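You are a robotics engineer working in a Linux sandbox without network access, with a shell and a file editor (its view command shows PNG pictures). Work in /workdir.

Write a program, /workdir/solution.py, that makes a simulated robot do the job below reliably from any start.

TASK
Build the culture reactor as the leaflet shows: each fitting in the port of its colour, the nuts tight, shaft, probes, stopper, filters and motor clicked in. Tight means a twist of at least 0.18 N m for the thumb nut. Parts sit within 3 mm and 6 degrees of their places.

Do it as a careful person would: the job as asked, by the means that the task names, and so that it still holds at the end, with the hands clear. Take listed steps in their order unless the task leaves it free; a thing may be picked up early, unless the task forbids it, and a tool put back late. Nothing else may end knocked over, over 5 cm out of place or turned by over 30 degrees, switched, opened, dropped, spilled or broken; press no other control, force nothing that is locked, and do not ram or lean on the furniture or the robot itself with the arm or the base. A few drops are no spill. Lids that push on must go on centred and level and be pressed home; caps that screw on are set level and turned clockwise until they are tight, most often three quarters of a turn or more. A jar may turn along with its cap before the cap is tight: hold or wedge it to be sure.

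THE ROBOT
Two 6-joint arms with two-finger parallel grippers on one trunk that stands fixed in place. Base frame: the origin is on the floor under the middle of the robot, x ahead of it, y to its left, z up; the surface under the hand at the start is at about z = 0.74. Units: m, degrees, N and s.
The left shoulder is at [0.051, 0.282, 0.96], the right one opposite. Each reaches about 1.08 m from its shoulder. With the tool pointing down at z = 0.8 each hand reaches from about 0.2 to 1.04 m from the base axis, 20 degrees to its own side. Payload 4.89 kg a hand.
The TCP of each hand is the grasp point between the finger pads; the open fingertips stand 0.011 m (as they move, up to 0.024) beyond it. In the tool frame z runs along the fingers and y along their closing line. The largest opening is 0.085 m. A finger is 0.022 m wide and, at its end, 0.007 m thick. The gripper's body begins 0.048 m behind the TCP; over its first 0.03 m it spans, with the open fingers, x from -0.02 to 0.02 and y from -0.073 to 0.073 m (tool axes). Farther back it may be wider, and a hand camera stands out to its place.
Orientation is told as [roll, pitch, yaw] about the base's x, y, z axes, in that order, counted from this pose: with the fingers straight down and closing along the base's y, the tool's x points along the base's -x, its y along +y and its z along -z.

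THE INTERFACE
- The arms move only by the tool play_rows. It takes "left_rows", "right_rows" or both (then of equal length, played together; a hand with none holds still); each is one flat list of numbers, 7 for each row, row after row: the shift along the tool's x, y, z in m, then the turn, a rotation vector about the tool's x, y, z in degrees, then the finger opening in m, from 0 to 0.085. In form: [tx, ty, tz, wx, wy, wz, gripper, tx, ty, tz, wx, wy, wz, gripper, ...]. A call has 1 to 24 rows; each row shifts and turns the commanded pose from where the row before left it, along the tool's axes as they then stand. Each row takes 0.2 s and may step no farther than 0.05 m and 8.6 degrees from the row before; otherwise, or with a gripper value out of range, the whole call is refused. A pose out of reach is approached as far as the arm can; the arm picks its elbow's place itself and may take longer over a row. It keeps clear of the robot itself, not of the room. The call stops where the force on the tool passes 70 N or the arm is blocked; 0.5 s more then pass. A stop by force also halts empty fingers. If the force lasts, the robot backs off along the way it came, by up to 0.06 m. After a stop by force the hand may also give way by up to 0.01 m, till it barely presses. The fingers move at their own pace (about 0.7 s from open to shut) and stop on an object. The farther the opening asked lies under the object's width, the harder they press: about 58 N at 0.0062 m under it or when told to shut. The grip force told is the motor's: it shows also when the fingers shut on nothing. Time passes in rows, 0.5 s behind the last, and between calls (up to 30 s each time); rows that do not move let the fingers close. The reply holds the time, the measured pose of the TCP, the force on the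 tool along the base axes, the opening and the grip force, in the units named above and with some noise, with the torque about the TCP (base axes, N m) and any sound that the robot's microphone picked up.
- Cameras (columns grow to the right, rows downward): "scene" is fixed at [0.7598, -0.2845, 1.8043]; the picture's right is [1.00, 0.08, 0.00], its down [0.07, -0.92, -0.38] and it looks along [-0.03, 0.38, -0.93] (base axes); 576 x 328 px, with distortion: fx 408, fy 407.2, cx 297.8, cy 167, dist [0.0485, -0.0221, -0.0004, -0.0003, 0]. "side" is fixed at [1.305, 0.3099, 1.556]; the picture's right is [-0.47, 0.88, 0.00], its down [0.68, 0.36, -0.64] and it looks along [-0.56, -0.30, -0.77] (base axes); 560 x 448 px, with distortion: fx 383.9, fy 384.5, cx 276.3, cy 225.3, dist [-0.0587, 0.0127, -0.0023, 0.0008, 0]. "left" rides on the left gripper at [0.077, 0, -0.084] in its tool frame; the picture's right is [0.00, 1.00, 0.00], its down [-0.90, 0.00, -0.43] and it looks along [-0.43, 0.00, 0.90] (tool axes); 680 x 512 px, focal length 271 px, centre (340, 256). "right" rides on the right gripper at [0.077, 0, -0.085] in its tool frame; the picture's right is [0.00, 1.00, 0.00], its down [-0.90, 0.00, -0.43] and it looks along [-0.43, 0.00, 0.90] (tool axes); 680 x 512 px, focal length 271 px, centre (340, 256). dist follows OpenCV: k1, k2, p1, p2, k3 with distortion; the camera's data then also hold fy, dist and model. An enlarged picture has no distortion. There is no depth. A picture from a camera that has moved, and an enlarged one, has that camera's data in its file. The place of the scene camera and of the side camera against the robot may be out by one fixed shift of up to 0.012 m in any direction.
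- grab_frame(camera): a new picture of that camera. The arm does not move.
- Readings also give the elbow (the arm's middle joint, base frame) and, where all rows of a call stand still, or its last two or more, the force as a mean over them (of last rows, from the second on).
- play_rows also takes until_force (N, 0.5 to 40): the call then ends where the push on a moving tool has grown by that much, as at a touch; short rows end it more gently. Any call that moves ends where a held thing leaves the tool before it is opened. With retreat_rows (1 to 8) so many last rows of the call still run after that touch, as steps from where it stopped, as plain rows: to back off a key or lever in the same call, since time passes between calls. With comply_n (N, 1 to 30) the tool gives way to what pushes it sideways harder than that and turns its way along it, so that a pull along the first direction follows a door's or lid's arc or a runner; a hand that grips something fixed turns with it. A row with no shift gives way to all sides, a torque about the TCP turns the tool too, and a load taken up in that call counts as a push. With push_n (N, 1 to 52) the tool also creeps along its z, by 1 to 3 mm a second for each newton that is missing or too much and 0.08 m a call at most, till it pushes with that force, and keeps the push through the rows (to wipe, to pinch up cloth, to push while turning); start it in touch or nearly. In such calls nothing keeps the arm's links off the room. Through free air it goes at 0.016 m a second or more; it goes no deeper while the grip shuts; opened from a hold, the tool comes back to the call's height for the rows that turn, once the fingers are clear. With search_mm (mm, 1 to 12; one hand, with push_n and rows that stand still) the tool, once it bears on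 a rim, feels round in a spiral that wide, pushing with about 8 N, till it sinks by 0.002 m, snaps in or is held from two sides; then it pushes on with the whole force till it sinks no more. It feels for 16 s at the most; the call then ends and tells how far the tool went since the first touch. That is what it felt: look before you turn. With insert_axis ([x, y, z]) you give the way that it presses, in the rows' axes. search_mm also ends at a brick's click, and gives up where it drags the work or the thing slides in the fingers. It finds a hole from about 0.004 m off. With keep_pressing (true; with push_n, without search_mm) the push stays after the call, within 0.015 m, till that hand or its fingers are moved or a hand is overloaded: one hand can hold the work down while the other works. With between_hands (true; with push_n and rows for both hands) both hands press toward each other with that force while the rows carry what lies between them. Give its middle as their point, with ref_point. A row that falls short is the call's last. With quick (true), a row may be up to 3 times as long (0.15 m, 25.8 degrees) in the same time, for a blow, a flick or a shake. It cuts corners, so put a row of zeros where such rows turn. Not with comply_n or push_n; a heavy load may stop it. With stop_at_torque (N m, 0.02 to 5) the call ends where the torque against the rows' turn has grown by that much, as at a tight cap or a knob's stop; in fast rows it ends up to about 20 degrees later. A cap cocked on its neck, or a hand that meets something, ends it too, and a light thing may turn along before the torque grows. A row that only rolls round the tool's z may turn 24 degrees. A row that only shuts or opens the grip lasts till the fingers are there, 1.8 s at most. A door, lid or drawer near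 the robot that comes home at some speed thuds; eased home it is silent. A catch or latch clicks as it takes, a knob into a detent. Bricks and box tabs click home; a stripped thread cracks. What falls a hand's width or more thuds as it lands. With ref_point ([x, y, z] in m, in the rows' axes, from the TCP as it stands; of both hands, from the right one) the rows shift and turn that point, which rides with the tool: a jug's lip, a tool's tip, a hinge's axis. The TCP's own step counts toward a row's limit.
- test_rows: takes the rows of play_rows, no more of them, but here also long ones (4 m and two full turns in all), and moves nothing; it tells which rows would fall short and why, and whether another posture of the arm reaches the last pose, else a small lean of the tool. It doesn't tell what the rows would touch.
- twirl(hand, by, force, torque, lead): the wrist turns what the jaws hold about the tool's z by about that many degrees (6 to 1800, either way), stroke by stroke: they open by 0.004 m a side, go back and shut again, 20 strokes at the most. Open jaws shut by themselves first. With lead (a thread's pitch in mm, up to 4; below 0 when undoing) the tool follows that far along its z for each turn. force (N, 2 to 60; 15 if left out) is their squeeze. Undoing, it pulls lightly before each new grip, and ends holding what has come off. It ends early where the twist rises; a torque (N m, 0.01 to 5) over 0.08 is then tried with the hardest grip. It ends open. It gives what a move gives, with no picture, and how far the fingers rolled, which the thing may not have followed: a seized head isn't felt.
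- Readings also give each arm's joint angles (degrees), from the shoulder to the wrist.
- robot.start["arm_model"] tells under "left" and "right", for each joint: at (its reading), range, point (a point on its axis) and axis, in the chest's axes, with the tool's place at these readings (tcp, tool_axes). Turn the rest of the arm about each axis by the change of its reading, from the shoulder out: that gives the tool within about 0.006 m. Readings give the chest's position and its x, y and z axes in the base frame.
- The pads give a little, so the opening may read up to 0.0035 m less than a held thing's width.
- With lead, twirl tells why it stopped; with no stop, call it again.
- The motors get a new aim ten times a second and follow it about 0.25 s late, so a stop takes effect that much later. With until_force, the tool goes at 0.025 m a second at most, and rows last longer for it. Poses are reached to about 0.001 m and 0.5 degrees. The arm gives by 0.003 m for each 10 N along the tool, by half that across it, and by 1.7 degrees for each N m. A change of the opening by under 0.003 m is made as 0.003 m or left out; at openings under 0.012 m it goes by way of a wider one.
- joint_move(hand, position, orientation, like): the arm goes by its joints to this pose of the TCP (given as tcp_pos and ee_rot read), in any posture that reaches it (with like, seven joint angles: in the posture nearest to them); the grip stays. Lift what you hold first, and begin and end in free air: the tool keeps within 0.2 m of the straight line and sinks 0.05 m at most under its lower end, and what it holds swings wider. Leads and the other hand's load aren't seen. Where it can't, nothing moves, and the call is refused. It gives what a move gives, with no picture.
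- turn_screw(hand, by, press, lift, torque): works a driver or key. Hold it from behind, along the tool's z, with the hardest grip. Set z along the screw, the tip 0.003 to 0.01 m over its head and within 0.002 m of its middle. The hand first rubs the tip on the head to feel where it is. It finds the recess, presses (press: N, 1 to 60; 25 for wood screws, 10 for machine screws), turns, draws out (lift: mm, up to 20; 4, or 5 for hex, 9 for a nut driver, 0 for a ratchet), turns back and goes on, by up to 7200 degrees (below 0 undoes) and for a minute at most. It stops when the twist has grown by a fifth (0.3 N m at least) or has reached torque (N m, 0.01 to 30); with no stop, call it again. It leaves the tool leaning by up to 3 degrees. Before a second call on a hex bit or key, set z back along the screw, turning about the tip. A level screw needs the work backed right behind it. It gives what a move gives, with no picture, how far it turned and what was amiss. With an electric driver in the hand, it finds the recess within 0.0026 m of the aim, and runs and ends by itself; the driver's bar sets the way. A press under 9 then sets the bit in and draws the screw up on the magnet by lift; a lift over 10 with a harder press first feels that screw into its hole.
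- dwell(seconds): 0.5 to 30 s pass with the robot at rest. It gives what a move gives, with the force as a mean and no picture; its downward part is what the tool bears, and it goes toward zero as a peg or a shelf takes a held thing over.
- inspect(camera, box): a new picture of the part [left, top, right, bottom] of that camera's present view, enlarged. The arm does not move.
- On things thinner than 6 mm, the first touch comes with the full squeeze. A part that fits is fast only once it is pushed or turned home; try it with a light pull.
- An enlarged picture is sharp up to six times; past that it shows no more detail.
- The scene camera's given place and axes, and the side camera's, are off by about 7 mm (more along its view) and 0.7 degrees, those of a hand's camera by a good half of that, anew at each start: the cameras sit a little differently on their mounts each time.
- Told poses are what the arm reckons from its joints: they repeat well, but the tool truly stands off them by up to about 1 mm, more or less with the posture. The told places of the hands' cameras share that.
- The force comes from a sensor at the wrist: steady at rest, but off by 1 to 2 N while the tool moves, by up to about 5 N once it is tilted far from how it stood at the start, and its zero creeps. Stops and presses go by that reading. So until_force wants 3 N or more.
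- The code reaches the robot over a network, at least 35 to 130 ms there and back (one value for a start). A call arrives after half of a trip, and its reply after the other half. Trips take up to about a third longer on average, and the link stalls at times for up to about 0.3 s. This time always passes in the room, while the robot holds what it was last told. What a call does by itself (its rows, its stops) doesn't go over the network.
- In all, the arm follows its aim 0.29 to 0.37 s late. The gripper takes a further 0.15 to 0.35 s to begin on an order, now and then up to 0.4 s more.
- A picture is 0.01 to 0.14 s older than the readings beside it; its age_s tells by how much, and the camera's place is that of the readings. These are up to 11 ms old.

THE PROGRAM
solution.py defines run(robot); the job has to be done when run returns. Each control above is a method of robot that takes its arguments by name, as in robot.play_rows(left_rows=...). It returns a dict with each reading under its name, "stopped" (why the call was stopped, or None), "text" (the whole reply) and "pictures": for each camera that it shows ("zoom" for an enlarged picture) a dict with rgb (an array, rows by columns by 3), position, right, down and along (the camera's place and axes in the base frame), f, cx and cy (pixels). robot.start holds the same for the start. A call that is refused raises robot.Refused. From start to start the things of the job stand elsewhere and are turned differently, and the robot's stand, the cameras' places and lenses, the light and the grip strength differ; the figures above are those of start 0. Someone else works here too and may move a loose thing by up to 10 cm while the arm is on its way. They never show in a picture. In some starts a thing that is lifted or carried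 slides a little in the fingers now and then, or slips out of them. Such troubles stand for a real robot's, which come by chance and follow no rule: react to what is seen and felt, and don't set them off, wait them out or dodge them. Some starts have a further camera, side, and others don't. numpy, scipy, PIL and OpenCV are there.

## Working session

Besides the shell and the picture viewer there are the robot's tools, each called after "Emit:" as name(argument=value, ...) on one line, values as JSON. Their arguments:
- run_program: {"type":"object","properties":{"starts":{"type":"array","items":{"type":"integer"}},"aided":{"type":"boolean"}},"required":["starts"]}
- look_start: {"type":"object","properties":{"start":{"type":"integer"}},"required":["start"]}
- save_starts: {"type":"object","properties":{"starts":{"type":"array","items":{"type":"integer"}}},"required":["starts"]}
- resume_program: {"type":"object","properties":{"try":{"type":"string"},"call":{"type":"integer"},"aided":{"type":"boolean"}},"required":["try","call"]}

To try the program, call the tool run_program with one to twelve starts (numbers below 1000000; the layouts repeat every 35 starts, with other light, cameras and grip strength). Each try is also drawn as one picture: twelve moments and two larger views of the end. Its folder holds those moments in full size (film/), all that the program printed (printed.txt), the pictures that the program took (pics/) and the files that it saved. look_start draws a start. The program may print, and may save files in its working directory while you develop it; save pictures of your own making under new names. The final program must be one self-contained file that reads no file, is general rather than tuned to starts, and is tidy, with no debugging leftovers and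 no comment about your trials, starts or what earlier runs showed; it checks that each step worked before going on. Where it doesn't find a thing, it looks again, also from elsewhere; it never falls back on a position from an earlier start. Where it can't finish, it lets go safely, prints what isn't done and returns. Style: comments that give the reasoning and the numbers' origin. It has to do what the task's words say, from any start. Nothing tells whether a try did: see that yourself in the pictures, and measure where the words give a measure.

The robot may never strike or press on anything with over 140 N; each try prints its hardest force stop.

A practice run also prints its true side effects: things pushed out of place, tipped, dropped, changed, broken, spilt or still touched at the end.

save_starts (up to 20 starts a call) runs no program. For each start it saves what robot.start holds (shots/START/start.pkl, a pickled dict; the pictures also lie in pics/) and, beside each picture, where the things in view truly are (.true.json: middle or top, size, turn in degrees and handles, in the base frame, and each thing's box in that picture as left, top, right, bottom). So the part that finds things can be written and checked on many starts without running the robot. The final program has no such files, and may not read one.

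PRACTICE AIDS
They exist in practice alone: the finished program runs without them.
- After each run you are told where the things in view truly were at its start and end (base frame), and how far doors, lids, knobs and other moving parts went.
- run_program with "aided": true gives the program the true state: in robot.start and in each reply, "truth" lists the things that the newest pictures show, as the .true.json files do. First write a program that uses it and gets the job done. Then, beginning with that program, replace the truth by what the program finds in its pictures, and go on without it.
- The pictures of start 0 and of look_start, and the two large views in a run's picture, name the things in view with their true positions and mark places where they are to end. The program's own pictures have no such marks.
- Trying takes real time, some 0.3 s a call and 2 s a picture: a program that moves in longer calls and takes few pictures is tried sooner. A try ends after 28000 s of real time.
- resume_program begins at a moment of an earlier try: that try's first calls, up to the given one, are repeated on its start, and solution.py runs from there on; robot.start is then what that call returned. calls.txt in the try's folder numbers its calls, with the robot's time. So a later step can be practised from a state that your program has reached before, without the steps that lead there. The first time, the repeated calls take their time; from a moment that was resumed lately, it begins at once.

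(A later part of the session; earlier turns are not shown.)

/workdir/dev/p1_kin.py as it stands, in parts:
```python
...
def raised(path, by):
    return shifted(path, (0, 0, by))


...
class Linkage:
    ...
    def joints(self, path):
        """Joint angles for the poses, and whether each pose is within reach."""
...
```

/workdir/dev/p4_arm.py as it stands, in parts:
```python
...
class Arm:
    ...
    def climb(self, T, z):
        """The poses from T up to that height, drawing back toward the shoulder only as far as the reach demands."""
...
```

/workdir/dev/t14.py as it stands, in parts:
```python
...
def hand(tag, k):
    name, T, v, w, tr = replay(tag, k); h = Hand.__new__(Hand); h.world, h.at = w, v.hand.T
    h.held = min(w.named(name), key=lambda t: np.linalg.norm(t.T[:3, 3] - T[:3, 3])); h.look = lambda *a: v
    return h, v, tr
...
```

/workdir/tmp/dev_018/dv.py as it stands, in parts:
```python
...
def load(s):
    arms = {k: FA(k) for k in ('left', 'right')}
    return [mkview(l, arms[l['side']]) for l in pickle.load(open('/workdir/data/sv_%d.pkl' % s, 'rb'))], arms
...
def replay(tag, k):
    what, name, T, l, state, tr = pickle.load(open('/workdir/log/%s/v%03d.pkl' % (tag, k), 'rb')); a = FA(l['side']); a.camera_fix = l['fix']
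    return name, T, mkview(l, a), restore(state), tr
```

```bash
cd /workdir/log/030_start47; ls; tail -40 log.txt | cut -c1-220; cat /workdir/dev/devrun.py
```

```text
001.jpg
002.jpg
003.jpg
004.jpg
005.jpg
006.jpg
007.jpg
1.pkl
log.txt
sv1.pkl
v001.pkl
v002.pkl
v003.pkl
v004.pkl
v005.pkl
v006.pkl
v007.pkl
46/60s   found filter [602.9, -158.7, 752.3] tilt 90 gain 0.199
46/60s   found thumb nut [963.2, 486.7, 749.0] tilt 0 gain 0.168
46/60s   found blanking stopper [664.9, 302.8, 748.8] tilt 90 gain 0.163
46/60s   found steel impeller [695.9, 383.9, 749.5] tilt 0 gain 0.148
46/60s   found thumb nut [900.1, 427.8, 749.0] tilt 0 gain 0.144
46/60s survey [('rack', [771.8, -121.8]), ('base', [783.6, 159.0]), ('leafl', [1112.1, 117.0]), ('holde', [604.3, 52.6]), ('head ', [953.9, 285.1])]  []
46/60s clutter [[987.0, 619.0, 740.0], [1008.0, 598.0, 740.0], [1044.0, 562.0, 740.0], [1131.0, 475.0, 740.0], [1158.0, 448.0, 740.0], [1086.0, 520.0, 740.0]]
46/60s == stage 1 stirrer shaft cpu 62
62/116s base [783.3, 159.2, 740.0] -50.20 ([-0.3, 0.2, -0.0], [0.0, 0.0, 0.0]) agree 0.77 0.56 ([0.6, -0.4, 8.5], [-0.0, -0.1, -0.2]) #1 #2 #3 #4 #5 true-seen [0.7, -0.2, 0.0] tilt 0
65/121s fit stirrer shaft [783.4, -172.3, 804.4] by [0.3, -0.1, -0.1] tilt 0.5 agree 0.86 #6 true-seen [0.6, 1.3, -0.4] tilt 0
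65/121s pick stirrer shaft lean 12 [-1.3, -2.2, 120.2]
69/130s fit stirrer shaft [783.4, -171.9, 804.3] by [0.0, 0.3, -0.1] tilt 0.1 agree 0.74 #7 true-seen [0.6, 0.9, -0.3] tilt 0
69/130s     off [-0.1, -0.7, 0.9] [-0.0, 0.2, -0.0]
70/132s     off [0.3, -0.8, 0.6] [0.1, 0.0, 0.0]
72/135s grip 10.1 ([0.1, 0.6, 0.5], [0.1, -0.0, 0.0]) [-0.4  0.4  0.5]
73/136s     risen [0.2, 0.0, 1.0] [0.1, 0.0, 0.0]
73/136s TROUBLE there is no clear way for the hand
73/136s TROUBLE there is no clear way for the hand
73/136s put down stirrer shaft [783.1, -172.2, 744.0]
73/136s TROUBLE there is no clear way for the hand
73/136s put down stirrer shaft [664.4, -11.6, 743.3]
73/136s TROUBLE there is no clear way for the hand
73/136s put down stirrer shaft [664.4, -11.6, 743.3]
73/136s TROUBLE there is no clear way for the hand
73/136s put down stirrer shaft [664.4, -11.6, 743.3]
73/136s TROUBLE there is no clear way for the hand
73/136s put down stirrer shaft [664.4, -11.6, 743.3]
73/136s TROUBLE there is no clear way for the hand
73/136s put down stirrer shaft [664.4, -11.6, 743.3]
73/136s TROUBLE there is no clear way for the hand
73/136s FAILED the stirrer shaft could not be fitted
73/136s Traceback (most recent call last):
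  File "/workdir/dev/devrun.py", line 83, in main
    try: stage()
         ~~~~~^^
  File "/workdir/dev/p7_job.py", line 452, in step
    raise Trouble(f'the {name} could not be fitted')
p4_arm.Trouble: the stirrer shaft could not be fitted

73/136s end cpu 68 mem 408
"""dev wrapper: log to file, overlays, checkpoints"""
import faulthandler, os, pickle, sys, time, traceback, glob, resource
import p1_kin
from p7_job import *
from dv import overlay, pack
cv2.setNumThreads(1); np.set_printoptions(precision=2, suppress=True)
class Counted:
    truth = []; p = 0
    def dropped(s, f, k):
        """dev only: lets a carried part fall, to test the recovery"""
        h = next(h for h in s.job.hands if h.side + '_rows' in k); key = h.side + '_rows'
        if not h.held: s.left = None; return
        if s.left is None: s.left = s.rng.uniform(.08, .4) if s.rng.random() < s.p and h.held not in s.fell else 9
        if 'until_force' in k or 'push_n' in k: return
        rows = np.reshape(k[key], (-1, 7)).copy()
        for i, r in enumerate(rows):
            s.left -= np.linalg.norm(r[:3])
            if s.left < 0:
                rows = rows[:i + 3]; rows[i:, 6] = min(h.held.kind.width + .012, .085); s.fell.append(h.held); s.left = None
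                f(**{key: rows.ravel().tolist()}); s.n += 1; r = dict(f(**{key: [0, 0, 0, 0, 0, 0, 0] * 3})); r['stopped'] = 'INDUCED: the held thing left the tool'
                return r
    def __init__(s, robot, n=0): s.r, s.n, s.start, s.Refused, s.t = robot, n, robot.start, robot.Refused, robot.start.get('t', 0)
    def __getattr__(s, name):
        f = getattr(s.r, name)
        def call(**k):
            s.n += 1; r = s.dropped(f, k) if name == 'play_rows' and s.p else None; r = r or f(**k); s.t = r.get('t', s.t); s.truth = r.get('truth') or s.truth
            h = [l for l in r.get('text', '').split('\n') if 'heard' in l]
            if h: p1_kin.log('    ', *h)
            return r
        return call
def fresh(job):
    for h in job.hands: h.shunned = []; h.pressed = []; h.misses = 0
    for t in job.world.things:
        if t.name in KINDS: t.kind = KINDS[t.name]; t.shape = t.kind.shape
        if t.name == 'base': t.shape = base_shape()
        if t.name == 'rack': t.shape = rack_shape()
    job.__dict__.setdefault('done', {})
def nut_test(job, R):
    h = job.builder
    for nut in job.world.named('thumb nut'):
        grasp = pose((0, 0, 7 * MM + tip_length(nut.kind.width)), FINGERS_DOWN)
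        frames = spins(nut.T, ALL_ROUND); frames = frames[np.abs(h.linkage.joints(frames @ grasp)[0][:, 5]) < 2.3]
        T = h.stance(frames, grasp, .034, .03, nut) @ grasp
        h.go(raised(T, .025), grip=.034); h.steer(raised(T, .012)); h.steer(T); h.move(grip=0, still=3); out = []; A = h.at
        for k in range(14):
            h.play([h.aim @ pose(rotation=turn(UP, 1))], still=2); out.append('%.1f:%.2f' % (motion(A, h.at)[5], -h.torque[2]))
            if -h.torque[2] > .3: break
        p1_kin.log('NUT', *out); h.move(grip=.034, still=2); h.rise(.04)
def main(robot, limit=4000, resume=None, last=99, after=None, hooks={}, drops=0, seed=0, lost=None):
    faulthandler.dump_traceback_later(limit, exit=True)
    tag = os.path.basename(os.getcwd()); d = '/workdir/log/%s' % tag; os.makedirs(d, exist_ok=True); f = open(d + '/log.txt', 'w'); R = Counted(robot); count = [0]
    def write(*a):
        out = []
        for x in a:
            if isinstance(x, tuple) and len(x) == 2 and isinstance(x[1], View):
                count[0] += 1; out.append('#%d' % count[0])
                c = [t for t in R.truth if t['name'].endswith(x[0].name)]
                if c and x is a[-1]:
                    part = job.world.one(x[0].name); mid = apply(x[0].T, part.shape.ball[0])
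                    t = min(c, key=lambda t: np.linalg.norm(t['centre'] - mid)); out.append('true-seen %s tilt %s' % (mm(t['centre'] - mid), t['tilt']))
                im = overlay(x[1], [x[0]], [t for t in job.world.things if t.name != x[0].name]); cv2.imwrite('%s/%03d.jpg' % (d, count[0]), im, [1, 85])
                pickle.dump((a[0], x[0].name, x[0].T, pack(x[1]), state(), R.truth), open('%s/v%03d.pkl' % (d, count[0]), 'wb'))
            elif isinstance(x, list) and x and isinstance(x[0], View):
                pickle.dump(([pack(v) for v in x], state()), open('%s/sv%d.pkl' % (d, job.surveys), 'wb'))
            else: out.append(str(x))
        print('%d/%.0fs' % (R.n, R.t), *out, file=f, flush=True)
    def state(): return [(t.name, t.T, t.lost, t.carrier and job.world.things.index(t.carrier)) for t in job.world.things]
    def attach(r):
        job.robot = r
        for h in job.hands: h.robot = r
    p1_kin.LOG[:] = [write]; first = 0
    if resume:
        job, first, R.n = pickle.load(open('/workdir/log/%s.pkl' % resume, 'rb')); fresh(job); attach(R)
    if resume and lost:
        for h in job.hands: h.read(robot.start); h.aim, h.grip = h.at, min(h.opening, OPEN)
        for t in job.world.named(lost):
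            if t not in job.fitted: t.lost, t.carrier, t.T = True, None, np.eye(4)
    if not resume: job = Job(R)
    import random; R.job, R.p, R.rng, R.fell, R.left = job, drops, random.Random(tag + str(seed)), [], None
    try:
        for k, stage in list(enumerate(job.stages()))[first:last + 1]:
            write('== stage', k, getattr(stage, 'args', [''])[0], 'cpu %.0f' % time.process_time())
            try: stage()
            except Trouble as e:
                write('FAILED', e)
                if not drops or k < 6: raise
                for h in job.hands:
                    if h.held: job.put_down(h)
                for t in job.world.things:
                    if t.lost: t.lost, t.carrier, t.T = False, job.world.things[0], np.eye(4); job.fitted.append(t)
            if k in hooks: hooks[k](job, R)
            attach(None); pickle.dump((job, k + 1, R.n), open('%s/%d.pkl' % (d, k + 1), 'wb')); attach(R)
        if after: after(job, R)
        if last == 99: job.stand_back(); write('DONE')
    except Exception: write(traceback.format_exc()[-900:])
    write('end cpu %.0f mem %d' % (time.process_time(), resource.getrusage(0).ru_maxrss / 1024))
```

```bash
cd /workdir/dev; cat p5_survey.py
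```

```text
from p4_arm import *


# ---------------------------------------------------------------- finding things on the bench

class Plan:
    """Several pictures laid over each other as seen from above. Only what lies at the chosen height coincides."""
    CELL = 3 * MM

    def __init__(self, views, low=(0.15, -0.65), high=(1.4, 0.7)):
        self.views, self.low = views, np.array(low[:2])
        self.size = tuple(int(n) for n in (np.array(high[:2]) - self.low) / self.CELL)
        self.chromas, self.layers = [view.chroma() for view in views], {}

    def laid(self, images, z):
        """The images, one for each view, on the level z, and where each of them reaches."""
        maps, masks = [], []
        for view, image in zip(self.views, images):
            lens = np.array([[view.f, 0, view.centre[0]], [0, view.f, view.centre[1]], [0, 0, 1]])
            level = np.array([[self.CELL, 0, self.low[0]], [0, self.CELL, self.low[1]], [0, 0, z], [0, 0, 1]])
            H = lens @ inverse(view.T)[:3] @ level
            ahead = np.add.outer(H[2, 1] * np.arange(self.size[1]), H[2, 0] * np.arange(self.size[0])) + H[2, 2] > 0
            both = cv2.warpPerspective(np.dstack([image, np.ones(image.shape[:2], np.float32)]), H, self.size,
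                                       flags=cv2.INTER_LINEAR | cv2.WARP_INVERSE_MAP)
            maps.append(both[..., :-1])
            masks.append((both[..., -1:] > 0.99) & ahead[..., None])
        return np.array(maps), np.array(masks)

    def mean(self, images, z):
        maps, masks = self.laid(images, z)
        return (maps * masks).sum(0) / np.maximum(masks.sum(0), min(2, len(maps))).astype(np.float32)

    def colour(self, name, z):
        """How much each place looks like that colour; 'bench' is any bluish, 'other' any other colour."""
        if (name, z) not in self.layers:
            if name in COLOURS:
                images = [np.exp(-((c - np.float32(COLOURS[name])) ** 2).sum(2) / 0.18) for c in self.chromas]
            else:
                # The bench fills over a fifth of what a camera has seen, and each camera has its own cast.
                blues = [(view.arm, c[..., 1] - c[..., 0]) for view, c in zip(self.views, self.chromas)]
                least = {arm: np.percentile([b[::8, ::8] for a, b in blues if a is arm], 85) - 0.15 for arm, _ in blues}
                images = [((blue > least[arm]) == (name == 'bench')).astype(np.float32) for arm, blue in blues]
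            self.layers[name, z] = self.mean([cv2.GaussianBlur(i, (0, 0), 1.5) for i in images], z)[..., 0]
        return self.layers[name, z]

    def grain(self, z):
        """As View.grain, for edges that lie on that level."""
        if z not in self.layers:
            maps, masks = self.laid([view.blurred(0.9) for view in self.views], z)
            total, count = 0, 0
            for image, mask in zip(maps, masks):
                mask = cv2.erode(mask.astype(np.uint8), np.ones((3, 3)))[..., None]
                total, count = total + edge_grain(image, 0.05) * mask, count + mask
            self.layers[z] = cv2.GaussianBlur(total / np.maximum(count, 2).astype(np.float32), (0, 0), 0.7)
        return self.layers[z]

    def cell(self, point):
        return (np.asarray(point)[..., :2] - self.low) / self.CELL

    def point(self, cell):
        return np.asarray(cell) * self.CELL + self.low

    def hunt(self, marks, yaws, allowed):
        """The best place and turn for a pattern. `marks(yaw)` lists its (map, offset, weight)."""
        x, y, w, h = cv2.boundingRect(allowed.astype(np.uint8))
        best = -np.inf, None
        for yaw in yaws:
            score = np.zeros((h, w), np.float32)
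            for layer, offset, weight in marks(yaw):
                middle = np.array([x + (w - 1) / 2, y + (h - 1) / 2]) + np.round(offset[:2] / self.CELL)
                cv2.scaleAdd(cv2.getRectSubPix(layer, (w, h), middle), weight, score, score)
            _, top, _, (u, v) = cv2.minMaxLoc(score, allowed[y:y + h, x:x + w].astype(np.uint8))
            if top > best[0]:
                best = top, standing(*self.point((x + u, y + v)), yaw=yaw)
        return best[1]

    def hunt_colours(self, spots, yaws, allowed):
        def marks(yaw):
            return [(self.colour(colour, round(TABLE + p[2], 3)), turn(UP, yaw) @ p, 1 / len(spots)) for p, colour in spots]
        return self.hunt(marks, yaws, allowed)

    def hunt_outline(self, corners, z, yaws, allowed):
        """As above, for a polygon of edges on one level."""
        grain = cv2.split(self.grain(z))
        sides = list(zip(corners, np.roll(corners, -1, 0)))
        points = [(a + (b - a) * k, bearing(b - a) + 90) for a, b in sides
                  for k in np.linspace(0.1, 0.9, round(np.linalg.norm(b - a) / 0.012))]

        def marks(yaw):
            return [(grain[k], turn(UP, yaw)[:2, :2] @ p, heading(2 * (normal + yaw))[k] / len(points))
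                    for p, normal in points for k in (0, 1)]
        return self.hunt(marks, yaws, allowed)

    def area(self, polygon, grown=0.0):
        mask = np.zeros(self.size[::-1], np.uint8)
        cv2.fillConvexPoly(mask, cv2.convexHull(np.round(self.cell(polygon)).astype(np.int32)), 1)
        if grown > 0:
            return cv2.distanceTransform(1 - mask, cv2.DIST_L2, 3) * self.CELL <= grown
        return cv2.distanceTransform(mask, cv2.DIST_L2, 3) * self.CELL > -grown

    def bench(self):
        """The corners of the rectangle round the large bluish patches."""
        blue = cv2.morphologyEx((self.colour('bench', TABLE) > 0.6).astype(np.uint8), cv2.MORPH_OPEN, np.ones((7, 7)))
        patches, _ = cv2.findContours(blue, cv2.RETR_EXTERNAL, cv2.CHAIN_APPROX_SIMPLE)
        least = max(map(cv2.contourArea, patches)) / 12
        return self.point(cv2.boxPoints(cv2.minAreaRect(np.concatenate([p for p in patches if cv2.contourArea(p) > least]))))

    def clutter(self, known, shelves):
        """Places on the shelves with edges that the known things do not account for, strongest first."""
        images, places = [], []
        for view in self.views:
            plain = plain_parts(view, shelves[0], known)
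            detail = ((view.blurred(0.6) - view.blurred(2.4)) ** 2).sum(2)  # shadows are too soft to show in this
            image = np.dstack([plain * detail / (detail + 0.1 + 10 * np.median(detail[::4, ::4])), plain])
            images.append(cv2.GaussianBlur(image, (0, 0), 1.2))
        for shelf in shelves:
            z, allowed = shelf[0, 2], self.area(shelf)
            maps, masks = self.laid(images, z + 0.012)
            edges, seen = cv2.split(cv2.GaussianBlur((maps * masks).sum(0), (0, 0), 8 * MM / self.CELL))
            density = edges / np.maximum(seen, 1.5)
            if shelf is shelves[0]:
                floor = np.median(density[allowed & (seen > 0.5)])
            peaks = (density == cv2.dilate(density, np.ones((11, 11)))) & (density > floor + 0.15) & allowed
            places += [(density[v, u] - floor, np.r_[self.point((u, v)), z]) for v, u in np.argwhere(peaks)]
        self.strengths = sorted([round(float(s), 2) for s, _ in places], reverse=True)  # dev
        return [place for _, place in sorted(places, key=lambda place: -place[0])]


def plain_parts(view, bench, known):
    """Where the picture ought to show no edges: on the bench beside the known things, and on their broad tops."""
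    plain = np.zeros(view.rgb.shape[:2], np.uint8)

    def paint(points, value):
        points = points[apply(inverse(view.T), points)[:, 2] > 0.03]
        if len(points):
            hull = cv2.convexHull(view.project(points).astype(np.int32))
            cv2.polylines(cv2.fillConvexPoly(plain, hull, value), [hull], True, 0, 3)
    paint(bench, 1)
    for thing in sorted(known, key=lambda thing: (thing.shelf if thing.name in SHELVES else thing.skin)[:, 2].max()):
        paint(thing.skin, 0)
        if thing.name in SHELVES:
            paint(thing.shelf, 1)
            holes = [shift_grid(r, r / 4) + (x, y, z) for x, y, z, r in thing.shape.rims]
            for points in holes + [p for p in thing.shape.pieces if p[:, 2].max() > (SHELVES[thing.name] + 1) * MM]:
                paint(apply(thing.T, points), 0)
    for points in view.hand.shape.pieces:
        paint(apply(view.hand.T, points), 0)
    return cv2.erode(plain, np.ones((11, 11))).astype(np.float32)


BIG = ('base', 'rack', 'leaflet', 'head plate', 'holder')  # in the order in which they are hunted


def rectangle(length, width):
    return np.array([(-1, -1), (1, -1), (1, 1), (-1, 1)]) * [length / 2, width / 2]


def leaflet_spots():
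    """Paper along the sheet's lower edge, bench before it and beside its ends."""
    along = np.linspace(-0.2, 0.2, 11)
    spots = [((x, 0.008, 0), 'other') for x in along] + [((x, -0.008, 0), 'bench') for x in along]
    for x, y in itertools.product((-1, 1), (0.02, 0.06, 0.1, 0.14)):
        spots += [((x * 0.2, y, 0), 'other'), ((x * 0.22, y, 0), 'bench')]
    return [(np.array(p), colour) for p, colour in spots]


def hunt_big_things(views, world, lost):
    """Finds the large things roughly. Gives each in one piece with all that it carries."""
    plan, side = Plan(views), bearing(world.bench[1] - world.bench[0])
    squarely = [side + quarter + skew for quarter in (0, 90, 180, 270) for skew in (-6, -3, 0, 3, 6)]
    free, wholes = plan.area(world.bench), []
    for thing in world.apart_from(*lost):
        if thing.name in BIG:
            free[plan.area(thing.skin, 0.005)] = False

    def hunt(whole, others, allowed):
        """Hunts it by what stands out most, then turns and shifts it till its outline fits. Tells how well."""
        spots = [spot for spot in whole.shape.spots if spot[1] != 'black']
        if whole.name == 'leaflet':  # the bench's own edge looks much like the sheet's, so that is left out
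            T = plan.hunt_colours(leaflet_spots(), squarely, allowed & plan.area(world.bench, -0.08))
            yaws, reach = (-1.5, 0, 1.5), 12 * MM
        elif len(spots) < 12:
            low, high = whole.shape.box
            T = plan.hunt_outline(rectangle(*(high - low)[:2]), TABLE + high[2], range(0, 180, 4), allowed)
            yaws, reach = (-2, 0, 2, 178, 180, 182), 6 * MM
        else:
            T = plan.hunt_colours(spots, range(0, 360, 6), allowed)
            yaws, reach = (range(0, 360, 5), 2 * MM) if whole.name == 'base' else ((-4, 0, 4), 6 * MM)
        near = [view for view in views if view.inside(view.project(whole.moved(T).skin)).mean() > 0.1]
        whole.T = best_poses(whole, spins(T, yaws), near, others, shift_grid(reach, 2 * MM), 2 * MM)[0]
        return loose_agreement(whole, near, others, 8 * MM, 2 * MM)
    for thing in lost:
        (whole, others), allowed, trials = world.whole(thing), free.copy(), []
        for _ in range(4):  # what looks most like it may be something else
            trials.append((hunt(whole, [t for t in others if not t.lost], allowed), whole.T))
            allowed[plan.area(whole.T[None, :3, 3], 0.04)] = False
            if trials[-1][0] > 0.5:
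                break
        score, whole.T = max(trials, key=lambda trial: trial[0])
        log('  hunt', thing.name, *['%.2f' % trial[0] for trial in trials])  # dev
        thing.lost = score < 0.35
        if not thing.lost:
            world.move(thing, whole.T)
            wholes.append(whole)
            free[plan.area(whole.skin, 0.01)] = False
    return wholes


def align_cameras(views, things):
    """Finds roughly how far the two cameras sit aside on their mounts: by as much as makes all pictures show
    each thing in one place. An offset of the camera shows as the opposite shift of the thing."""
    step, arms = 2 * MM, list({view.arm: None for view in views})
    field = np.mgrid[:1, -18:19, -18:19][::-1].reshape(3, -1).T * step
    asides, shifts = shift_grid(0.018, step), shift_grid(0.016, step)
    unlikely = 0.01 * (np.linalg.norm(asides, axis=1) / 0.005) ** 2  # against metres of outline that fit
    total = -np.add.outer(unlikely, unlikely)
    for thing in things:
        scores = {arm: np.zeros((len(shifts), len(asides)), np.float32) for arm in arms}
        for view in views:
            score, length = agreement(thing, [view], [t for t in things if t is not thing], field, step)
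            seen = shifts[:, None] - asides @ view.T[:3, :3].T
            scores[view.arm] += sample(np.float32(length * score.reshape(37, 37)), seen[..., :2] / step + 18)
        total += functools.reduce(np.maximum, map(np.add.outer, *scores.values()))
    for arm, k in zip(arms, np.unravel_index(total.argmax(), total.shape)):
        arm.camera_fix = arm.camera_fix @ pose(asides[k])


def find_big_things(views, world):
    """Checks the large things, and looks for those that are lost."""
    things = [world.one(name) for name in BIG if not world.one(name).carrier]
    for thing in things:
        if not thing.lost and thing.name != 'leaflet':
            whole, others = world.whole(thing)
            score, length = agreement(whole, views, others, tolerance=1.5 * MM)
            log('  check', thing.name, '%.2f' % score[0], mm(length))  # dev
            thing.lost = score[0] < 0.2
    lost = [thing for thing in things if thing.lost]
    if world.bench is None:
        world.bench = Plan(views).bench()
        align_cameras(views, [whole for whole in hunt_big_things(views, world, lost) if whole.name != 'leaflet'])
        world.bench = Plan(views).bench()
    wholes = hunt_big_things(views, world, lost)
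    arms = [] if len(lost) < len(BIG) else list({view.arm: None for view in views})  # few things tell too little
    for _ in range(3 if arms else 1):  # a camera that sits far out along its view is only caught step by step
        refine({whole: freedom(5 * MM, yaw=3) for whole in wholes}, views, [], np.array([8, 6, 4, 2.5, 1.5, 1]) * MM, arms)
    for whole in wholes:
        world.move(world.one(whole.name), whole.T)


def poses_on(place, kind, tilts):
    """The part's poses with its middle over the place and its lowest point on that level: for each tilt of its
    axis, turned all round in steps that move its outline by some 6 mm."""
    step = next(a for a in (15, 10, 6, 4) if math.radians(a) * kind.shape.ball[1] < 6 * MM or a == 4)
    poses = []
    for tilt in tilts:
        upright = not 5 < tilt < 175
        for spin in range(0, 1 if upright else kind.period or 1, 20):
            rest = kind.rest(tilt, spin)
            poses += [standing(*place, yaw) @ rest for yaw in range(0, kind.period or step if upright else 360, step)]
    return poses


def nearest_views(views, point, others, count):
    """The views that show the point best."""
    def shows(view):
        return view.inside(view.project(point), 0.025 / view.pixel(point)) and view.unhidden(point[None], others)[0]
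    return sorted(filter(shows, views), key=lambda view: angle(view.T[:3, 3] - point, UP))[:count]


def possible(thing, others):
    """Whether the part could lie so. Only an upright one can have its axis inside another thing: in a hole."""
    axis = apply(thing.T, np.linspace(0.1, 0.9, 9)[:, None] * thing.kind.length * UP)
    return thing.tilt < 15 or all(t.lost or t.shape.distance(apply(inverse(t.T), axis), MM).min() > -2 * MM for t in others)


def evidence(thing, views, others):
    """How much speaks for a part: what its agreement has over that of a wrong part on the same spot, weighted by
    the length of its outline."""
    score, length = agreement(thing, views, others, tolerance=0.6 * MM)
    return (score[0] * possible(thing, others) - 0.25) * math.sqrt(length)


def fit_part(name, poses, views, others, reach, leaning=False):
    """The part in the best of the poses, shifted by up to `reach`. A rough fit may favour the wrong tilt, so the
    best poses of each tilt are refined. A leaning part may also tilt further and lie higher."""
    model, trials = Thing(name, KINDS[name].shape, poses[0]), []
    step = max(1.5 * MM, reach / 16)
    for _, group in itertools.groupby(poses, lambda T: round(T[2, 2], 3)):
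        group = list(group)
        for T in best_poses(model, group, views, others, shift_grid(reach, step), 0.8 * step)[:min(len(group) // 8 + 1, 4)]:
            trials.append(model.moved(T))
            room = freedom(2 * MM, 3 * MM, 6, 6) if leaning else freedom(2 * MM, yaw=6)
            refine({trials[-1]: room}, views, others, (3 * MM, 2 * MM, 1 * MM) if leaning else (2 * MM, 1 * MM))
    return max(trials, key=lambda trial: evidence(trial, views, others))


def holes_for(thing, world):
    """The free holes that the part could stand in: what they are in, and its pose there."""
    rack, holder = world.one('rack'), world.one('holder')
    if thing.name == 'filter':  # on its cone, 10 mm from its end
        return [(holder, holder.T @ pose(np.array([x, 0, HOLDER_TOP - 10]) * MM)) for x, _ in HOLDER_HOLES]
    taken = [t.T[:3, 3] for t in world.things if t.carrier is rack and not t.lost]
    holes = [rack.T @ rack_place(name) for name in RACK if thing.name in RACK]
    return [(rack, T) for T in holes if all(flat_distance(T[:3, 3], place) > 0.01 for place in taken)]


def find_small_parts(views, world, loose):
    """Checks the loose parts, and looks for those that are lost: where they last were, in holes, and on the bench
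    as the kit is laid out. Gives those that it found."""
    def trial(name, poses, point, reach, carrier=None):
        near = nearest_views(views, point, known, 3)
        seen = fit_part(name, poses, near, known, reach)
        seen.carrier = carrier
        return evidence(seen, near, known), seen

    def in_place(thing, carrier, T):
        return trial(thing.name, [T], thing.moved(T).middle + thing.shape.ball[1] * UP, 3 * MM, carrier)
    known = [t for t in world.things[1:] if not t.lost and t not in loose]
    for thing in loose:
        thing.lost = thing.lost or in_place(thing, None, thing.T)[0] < 0.03
    wanted, known, plan = [t for t in world.things if t.lost], [t for t in world.things[1:] if not t.lost], Plan(views)
    trials = [in_place(t, *where) for t in wanted for where in [(t.carrier, t.T), *holes_for(t, world)]]
    for place, name in itertools.product(plan.clutter(known, world.shelves()[:1])[:30], {t.name for t in wanted}):
        kind = KINDS[name]
        poses = poses_on(place, kind, kind.rests[:1] if name in RACK else [kind.tilt])
        trials.append(trial(name, poses, place + 0.012 * UP, max(16 * MM, kind.length / 2)))
    trials = sorted([trial for trial in trials if trial[0] > 0.03], key=lambda trial: -trial[0])

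    @functools.cache
    def apart(a, b):
        return a.shape.distance(apply(inverse(a.T), b.middle[None]), 0.01)[0] > 8 * MM

    def consistent(first):
        chosen = []
        for gain, seen in [first, *trials]:
            missing = sum(t.name == seen.name for t in wanted) - sum(t.name == seen.name for _, t in chosen)
            if missing and all(apart(other, seen) for _, other in chosen):
                chosen.append((gain, seen))
        return chosen
    # The hub of an impeller may fit the sleeve better than the sleeve does, so it is the sum that counts.
    for gain, seen in max(map(consistent, trials), key=lambda chosen: sum(gain for gain, _ in chosen), default=[]):
        thing = next(t for t in wanted if t.lost and t.name == seen.name)
        thing.T, thing.carrier, thing.lost = seen.T, seen.carrier, False
        log('  found', thing.name, mm(thing.middle), 'tilt %.0f gain %.3f' % (thing.tilt, gain))  # dev
    return [t for t in wanted if not t.lost]
```

```bash
cd /workdir/dev; cat p1_kin.py; cat dv.py | head -80; ls /workdir/tries 2>/dev/null | tail -3; ls /workdir
```

```text
import contextlib
import functools
import itertools
import math

import cv2
import numpy as np
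from scipy.spatial import ConvexHull, KDTree
from scipy.spatial.transform import Rotation

MM = 0.001
UP = np.array([0.0, 0.0, 1.0])
TABLE = 0.74  # height of the bench, from the task's description


# ---------------------------------------------------------------- poses
# A pose is a 4 x 4 matrix; a stack of them is a path.

def pose(position=(0, 0, 0), rotation=np.eye(3)):
    T = np.eye(4)
    T[:3, :3], T[:3, 3] = rotation, position
    return T


def turn(axis, degrees):
    return Rotation.from_rotvec(np.radians(degrees) * unit(axis)).as_matrix()


def unit(v):
    v = np.asarray(v, float)
    return v / np.maximum(np.linalg.norm(v, axis=-1, keepdims=True), 1e-12)


def heading(degrees):
    return np.array([math.cos(math.radians(degrees)), math.sin(math.radians(degrees)), 0.0])


def bearing(v):
    return math.degrees(math.atan2(v[1], v[0]))


def angle(a, b):
    return math.degrees(math.acos(np.clip(unit(a) @ unit(b), -1, 1)))


def wrap(degrees):
    return (degrees + 180) % 360 - 180


def inverse(T):
    return pose(-T[:3, :3].T @ T[:3, 3], T[:3, :3].T)


def apply(T, points):
    return np.asarray(points) @ T[:3, :3].T + T[:3, 3]


def shifted(path, by):
    return path + np.outer([*by, 0], [0, 0, 0, 1])


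def raised(path, by):
    return shifted(path, (0, 0, by))


def spins(T, angles):
    """The pose turned about its own z by each of the angles."""
    return np.array([T @ pose(rotation=turn(UP, a)) for a in angles])


def standing(x, y, z=TABLE, yaw=0.0):
    return pose((x, y, z), turn(UP, yaw))


def flat_distance(a, b):
    return math.hypot(a[0] - b[0], a[1] - b[1])


def motion(A, B):
    """The shift and the turn (a rotation vector in degrees) from A to B, in A's axes."""
    T = inverse(A) @ B
    return np.r_[T[:3, 3], Rotation.from_matrix(T[:3, :3]).as_rotvec(degrees=True)]


def line(A, B, step=0.01, degrees=4.0):
    """The poses from A (left out) straight to B."""
    w = Rotation.from_matrix(A[:3, :3].T @ B[:3, :3]).as_rotvec()
    d = B[:3, 3] - A[:3, 3]
    n = max(1, math.ceil(np.linalg.norm(d) / step - 1e-6), math.ceil(np.degrees(np.linalg.norm(w)) / degrees - 1e-6))
    k = np.arange(1, n + 1)[:, None] / n
    path = np.tile(np.eye(4), (n, 1, 1))
    path[:, :3, :3] = A[:3, :3] @ Rotation.from_rotvec(k * w).as_matrix()
    path[:, :3, 3] = A[:3, 3] + k * d
    return path


FINGERS_DOWN = np.diag([-1.0, 1.0, -1.0])  # the tool's axes at roll = pitch = yaw = 0


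def hand_axes(yaw, lean=0.0, roll=0.0):
    """Tool axes with the camera looking toward `yaw`. A positive lean swings the fingers the same way, which
    brings the camera underneath; a roll makes one finger lower than the other."""
    return turn(UP, yaw) @ turn((1, 0, 0), roll) @ turn((0, 1, 0), -lean) @ FINGERS_DOWN


def tip_length(opening):
    """How far the fingertips stand beyond the TCP. The fingers swing on 57.5 mm links, which gives the
    11 mm (open) to 24 mm of the robot's description."""
    return math.sqrt(0.0575 ** 2 - (opening / 2 - 0.0057) ** 2) - 0.033


# ---------------------------------------------------------------- arm geometry

class Linkage:
    """Closed-form kinematics of one arm with the elbow up; lengths as in robot.start["arm_model"]."""
    UPPER, FORE, SIDE, WRIST, TOOL = 0.425, 0.392, 0.134, 0.1, 0.242
    # Turn, shoulder, elbow, wrist pitch, wrist tilt and roll. The elbow stays 14 degrees from straight and the
    # wrist 30 from lined up, where the arm follows badly; the roll ends 3 degrees short of the allowed 170.
    LOW = np.radians([-165, -90, 14, -60, -60, -167])
    HIGH = np.radians([165, 108, 155, 268, 60, 167])

    def __init__(self, foot):
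        self.foot = np.asarray(foot, float)
        self.side = -self.SIDE * np.sign(foot[1])  # the wrist sits toward the robot's middle

    def joints(self, path):
        """Joint angles for the poses, and whether each pose is within reach."""
        path = path.reshape(-1, 4, 4)
        W = path[:, :3, 3] - self.TOOL * path[:, :3, 2] - self.foot
        out = np.sqrt(np.maximum(W[:, 0] ** 2 + W[:, 1] ** 2 - self.SIDE ** 2, 1e-6))
        q = np.empty((len(path), 6))
        q[:, 0] = np.arctan2(W[:, 1], W[:, 0]) - np.arctan2(self.side, out)
        M = Rotation.from_euler('z', -q[:, :1]).as_matrix() @ path[:, :3, :3] @ FINGERS_DOWN
        pitch = np.arctan2(M[:, 0, 2], M[:, 2, 2])
        x, z = out - self.WRIST * np.cos(pitch), W[:, 2] + self.WRIST * np.sin(pitch)
        bend = (x * x + z * z - self.UPPER ** 2 - self.FORE ** 2) / (2 * self.UPPER * self.FORE)
        q[:, 2] = np.arccos(np.clip(bend, -1, 1))
        q[:, 1] = np.arctan2(x, z) - np.arctan2(self.FORE * np.sin(q[:, 2]), self.UPPER + self.FORE * np.cos(q[:, 2]))
        q[:, 3] = q[:, 1] + q[:, 2] - pitch
        q[:, 4] = -np.arcsin(np.clip(M[:, 1, 2], -1, 1))
        q[:, 5] = np.arctan2(M[:, 1, 0], M[:, 1, 1])
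        return q, ((q >= self.LOW) & (q <= self.HIGH)).all(1) & (out > 0.2)

    def reaches(self, path):
        q, ok = self.joints(path)
        return bool(ok.all()) and (len(q) < 2 or np.abs(np.diff(q[:, 5])).max() < math.pi)

    def chain(self, q):
        """Elbow, forearm's end, two wrist points and tool pose for rows of joint angles."""
        def in_plane(a):
            return np.stack([np.sin(a), 0 * a, np.cos(a)], 1)
        pitch = q[:, 1] + q[:, 2] - q[:, 3]
        elbow = self.UPPER * in_plane(q[:, 1])
        fore = elbow + self.FORE * in_plane(q[:, 1] + q[:, 2])
        first = fore + [0, self.side, 0]
        second = first + self.WRIST * in_plane(pitch + math.pi / 2)
        swing = Rotation.from_euler('z', q[:, :1])
        points = [swing.apply(p) + self.foot for p in (elbow, fore, first, second)]
        path = np.tile(np.eye(4), (len(q), 1, 1))
        wrist = Rotation.from_euler('YXZ', np.stack([pitch, q[:, 4], q[:, 5]], 1))
        path[:, :3, :3] = (swing * wrist).as_matrix() @ FINGERS_DOWN
        path[:, :3, 3] = points[3] + self.TOOL * path[:, :3, 2]
        return points, path

    def sweep(self, A, B):
        """The poses from A (left out) to B with all joints moving evenly, so that none passes its limit."""
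        (a, b), _ = self.joints(np.stack([A, B]))
        n = max(1, math.ceil(np.abs((b - a) * [3, 3, 3, 1.5, 1.5, 1]).max() / math.radians(4)))
        path = self.chain(a + (b - a) * np.arange(1, n + 1)[:, None] / n)[1]
        path[-1] = B
        return path


LOG = []  # dev
def log(*a):  # dev
    for f in LOG: f(*a)  # dev
def mm(v): return np.round(np.asarray(v) * 1e3, 1).tolist()  # dev
def dm(A, B): m = motion(A, B); return mm(A[:3, :3] @ m[:3]), np.round(A[:3, :3] @ m[3:], 1).tolist()  # dev
"""offline helpers"""
import pickle, time, sys
from p5_survey import *
from mont import mont
from tr import truth
class FA:
    def __init__(s, side): s.side = side; s.camera_fix = np.eye(4); s.opening = .085; s.at = np.eye(4); s.calibrated = False
def mkview(l, arm):
    arm.at, arm.opening = l['at'], l['opening']; T = l['told']
    return View(dict(position=T[:3, 3], right=T[:3, 0], down=T[:3, 1], along=T[:3, 2], f=l['f'], cx=l['centre'][0], cy=l['centre'][1], rgb=cv2.imdecode(l['jpg'], 1)), arm)
def load(s):
    arms = {k: FA(k) for k in ('left', 'right')}
    return [mkview(l, arms[l['side']]) for l in pickle.load(open('/workdir/data/sv_%d.pkl' % s, 'rb'))], arms
def overlay(v, things, others=(), k=1, gap=None):
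    im = cv2.resize(np.ascontiguousarray(v.rgb[:, :, ::-1]), None, fx=k, fy=k, interpolation=cv2.INTER_CUBIC)
    for t in things:
        for u in v.outline(t, [o for o in [*things, *others] if o is not t], gap or 7 * v.pixel(t.middle) / k)[1]:
            cv2.circle(im, tuple(np.round(((u + .5) * k - .5) * 16).astype(int).tolist()), 10, (255, 0, 255), -1, cv2.LINE_AA, 4)
    return im
def fixtxt(a): return '%s mm %s deg' % (np.round(a.camera_fix[:3, 3] * 1e3, 1), np.round(Rotation.from_matrix(a.camera_fix[:3, :3]).as_rotvec(degrees=True), 2))
def pack(v): return dict(side=v.arm.side, told=v.told, f=v.f, centre=v.centre, jpg=cv2.imencode('.jpg', v.rgb, [1, 96])[1], at=v.hand.T, opening=v.arm.opening if v.hand.shape is hand_shape(round(v.arm.opening / MM)) else .085, fix=v.arm.camera_fix)
def restore(state):
    w = World()
    for t, (n, T, lost, c) in zip(w.things, state): t.T, t.lost, t.carrier = T, lost, None if c is None else w.things[c]
    return w
def replay(tag, k):
    what, name, T, l, state, tr = pickle.load(open('/workdir/log/%s/v%03d.pkl' % (tag, k), 'rb')); a = FA(l['side']); a.camera_fix = l['fix']
    return name, T, mkview(l, a), restore(state), tr
data
dev
log
pics
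runs
shots
solution.py
start0
tmp
```

```bash
cd /workdir/dev; cat > t40.py <<'E'
from p7_job import *
import dv, pickle
np.set_printoptions(precision=3, suppress=True)
name, T, v, w, tr = dv.replay('030_start47', 7)
job = pickle.load(open('/workdir/log/030_start47/1.pkl','rb'))[0]
h = job.builder; print(h.side, v.hand.T)
A = raised(v.hand.T, -.04)
print(np.degrees(h.linkage.joints(np.array([raised(A, z) for z in np.arange(0,.2,.02)]))[0]), h.linkage.joints(np.array([raised(A, z) for z in np.arange(0,.2,.02)]))[1])
print(h.climb(A, A[2,3]+.125)[:, :3, 3])
E
./py t40.py; tail -5 /workdir/runs/030_start47/calls.txt | cut -c1-300
```

```text
left [[ 0.7   -0.7    0.144  0.781]
 [-0.683 -0.714 -0.155 -0.171]
 [ 0.211  0.01  -0.977  0.905]
 [ 0.     0.     0.     1.   ]]
[[-30.108  65.173  33.203 110.07   -3.552 166.107]
 [-30.108  64.54   31.515 107.749  -3.552 166.107]
 [-30.108  64.095  29.463 105.252  -3.552 166.107]
 [-30.108  63.875  26.97  102.54   -3.552 166.107]
 [-30.108  63.947  23.905  99.546  -3.552 166.107]
 [-30.108  64.431  20.017  96.142  -3.552 166.107]
 [-30.108  65.63   14.679  92.003  -3.552 166.107]
 [-30.108  69.401   4.023  85.118  -3.552 166.107]
 [-30.108  70.013   0.     81.707  -3.552 166.107]
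 [-30.108  68.715   0.     80.409  -3.552 166.107]] [ True  True  True  True  True  True  True False False False]
[[ 0.781 -0.171  0.865]
 [ 0.781 -0.171  0.875]
 [ 0.781 -0.171  0.885]
 [ 0.781 -0.171  0.895]
 [ 0.781 -0.171  0.905]
 [ 0.781 -0.171  0.915]
 [ 0.781 -0.171  0.925]
 [ 0.781 -0.171  0.935]
 [ 0.781 -0.171  0.945]
 [ 0.781 -0.171  0.955]
 [ 0.781 -0.171  0.965]
 [ 0.781 -0.171  0.975]
 [ 0.781 -0.171  0.985]
 [ 0.778 -0.168  0.995]]
69 129.7 s inspect
70 131.8 s play_rows
71 133.2 s play_rows
72 134.7 s play_rows
73 135.6 s play_rows
```

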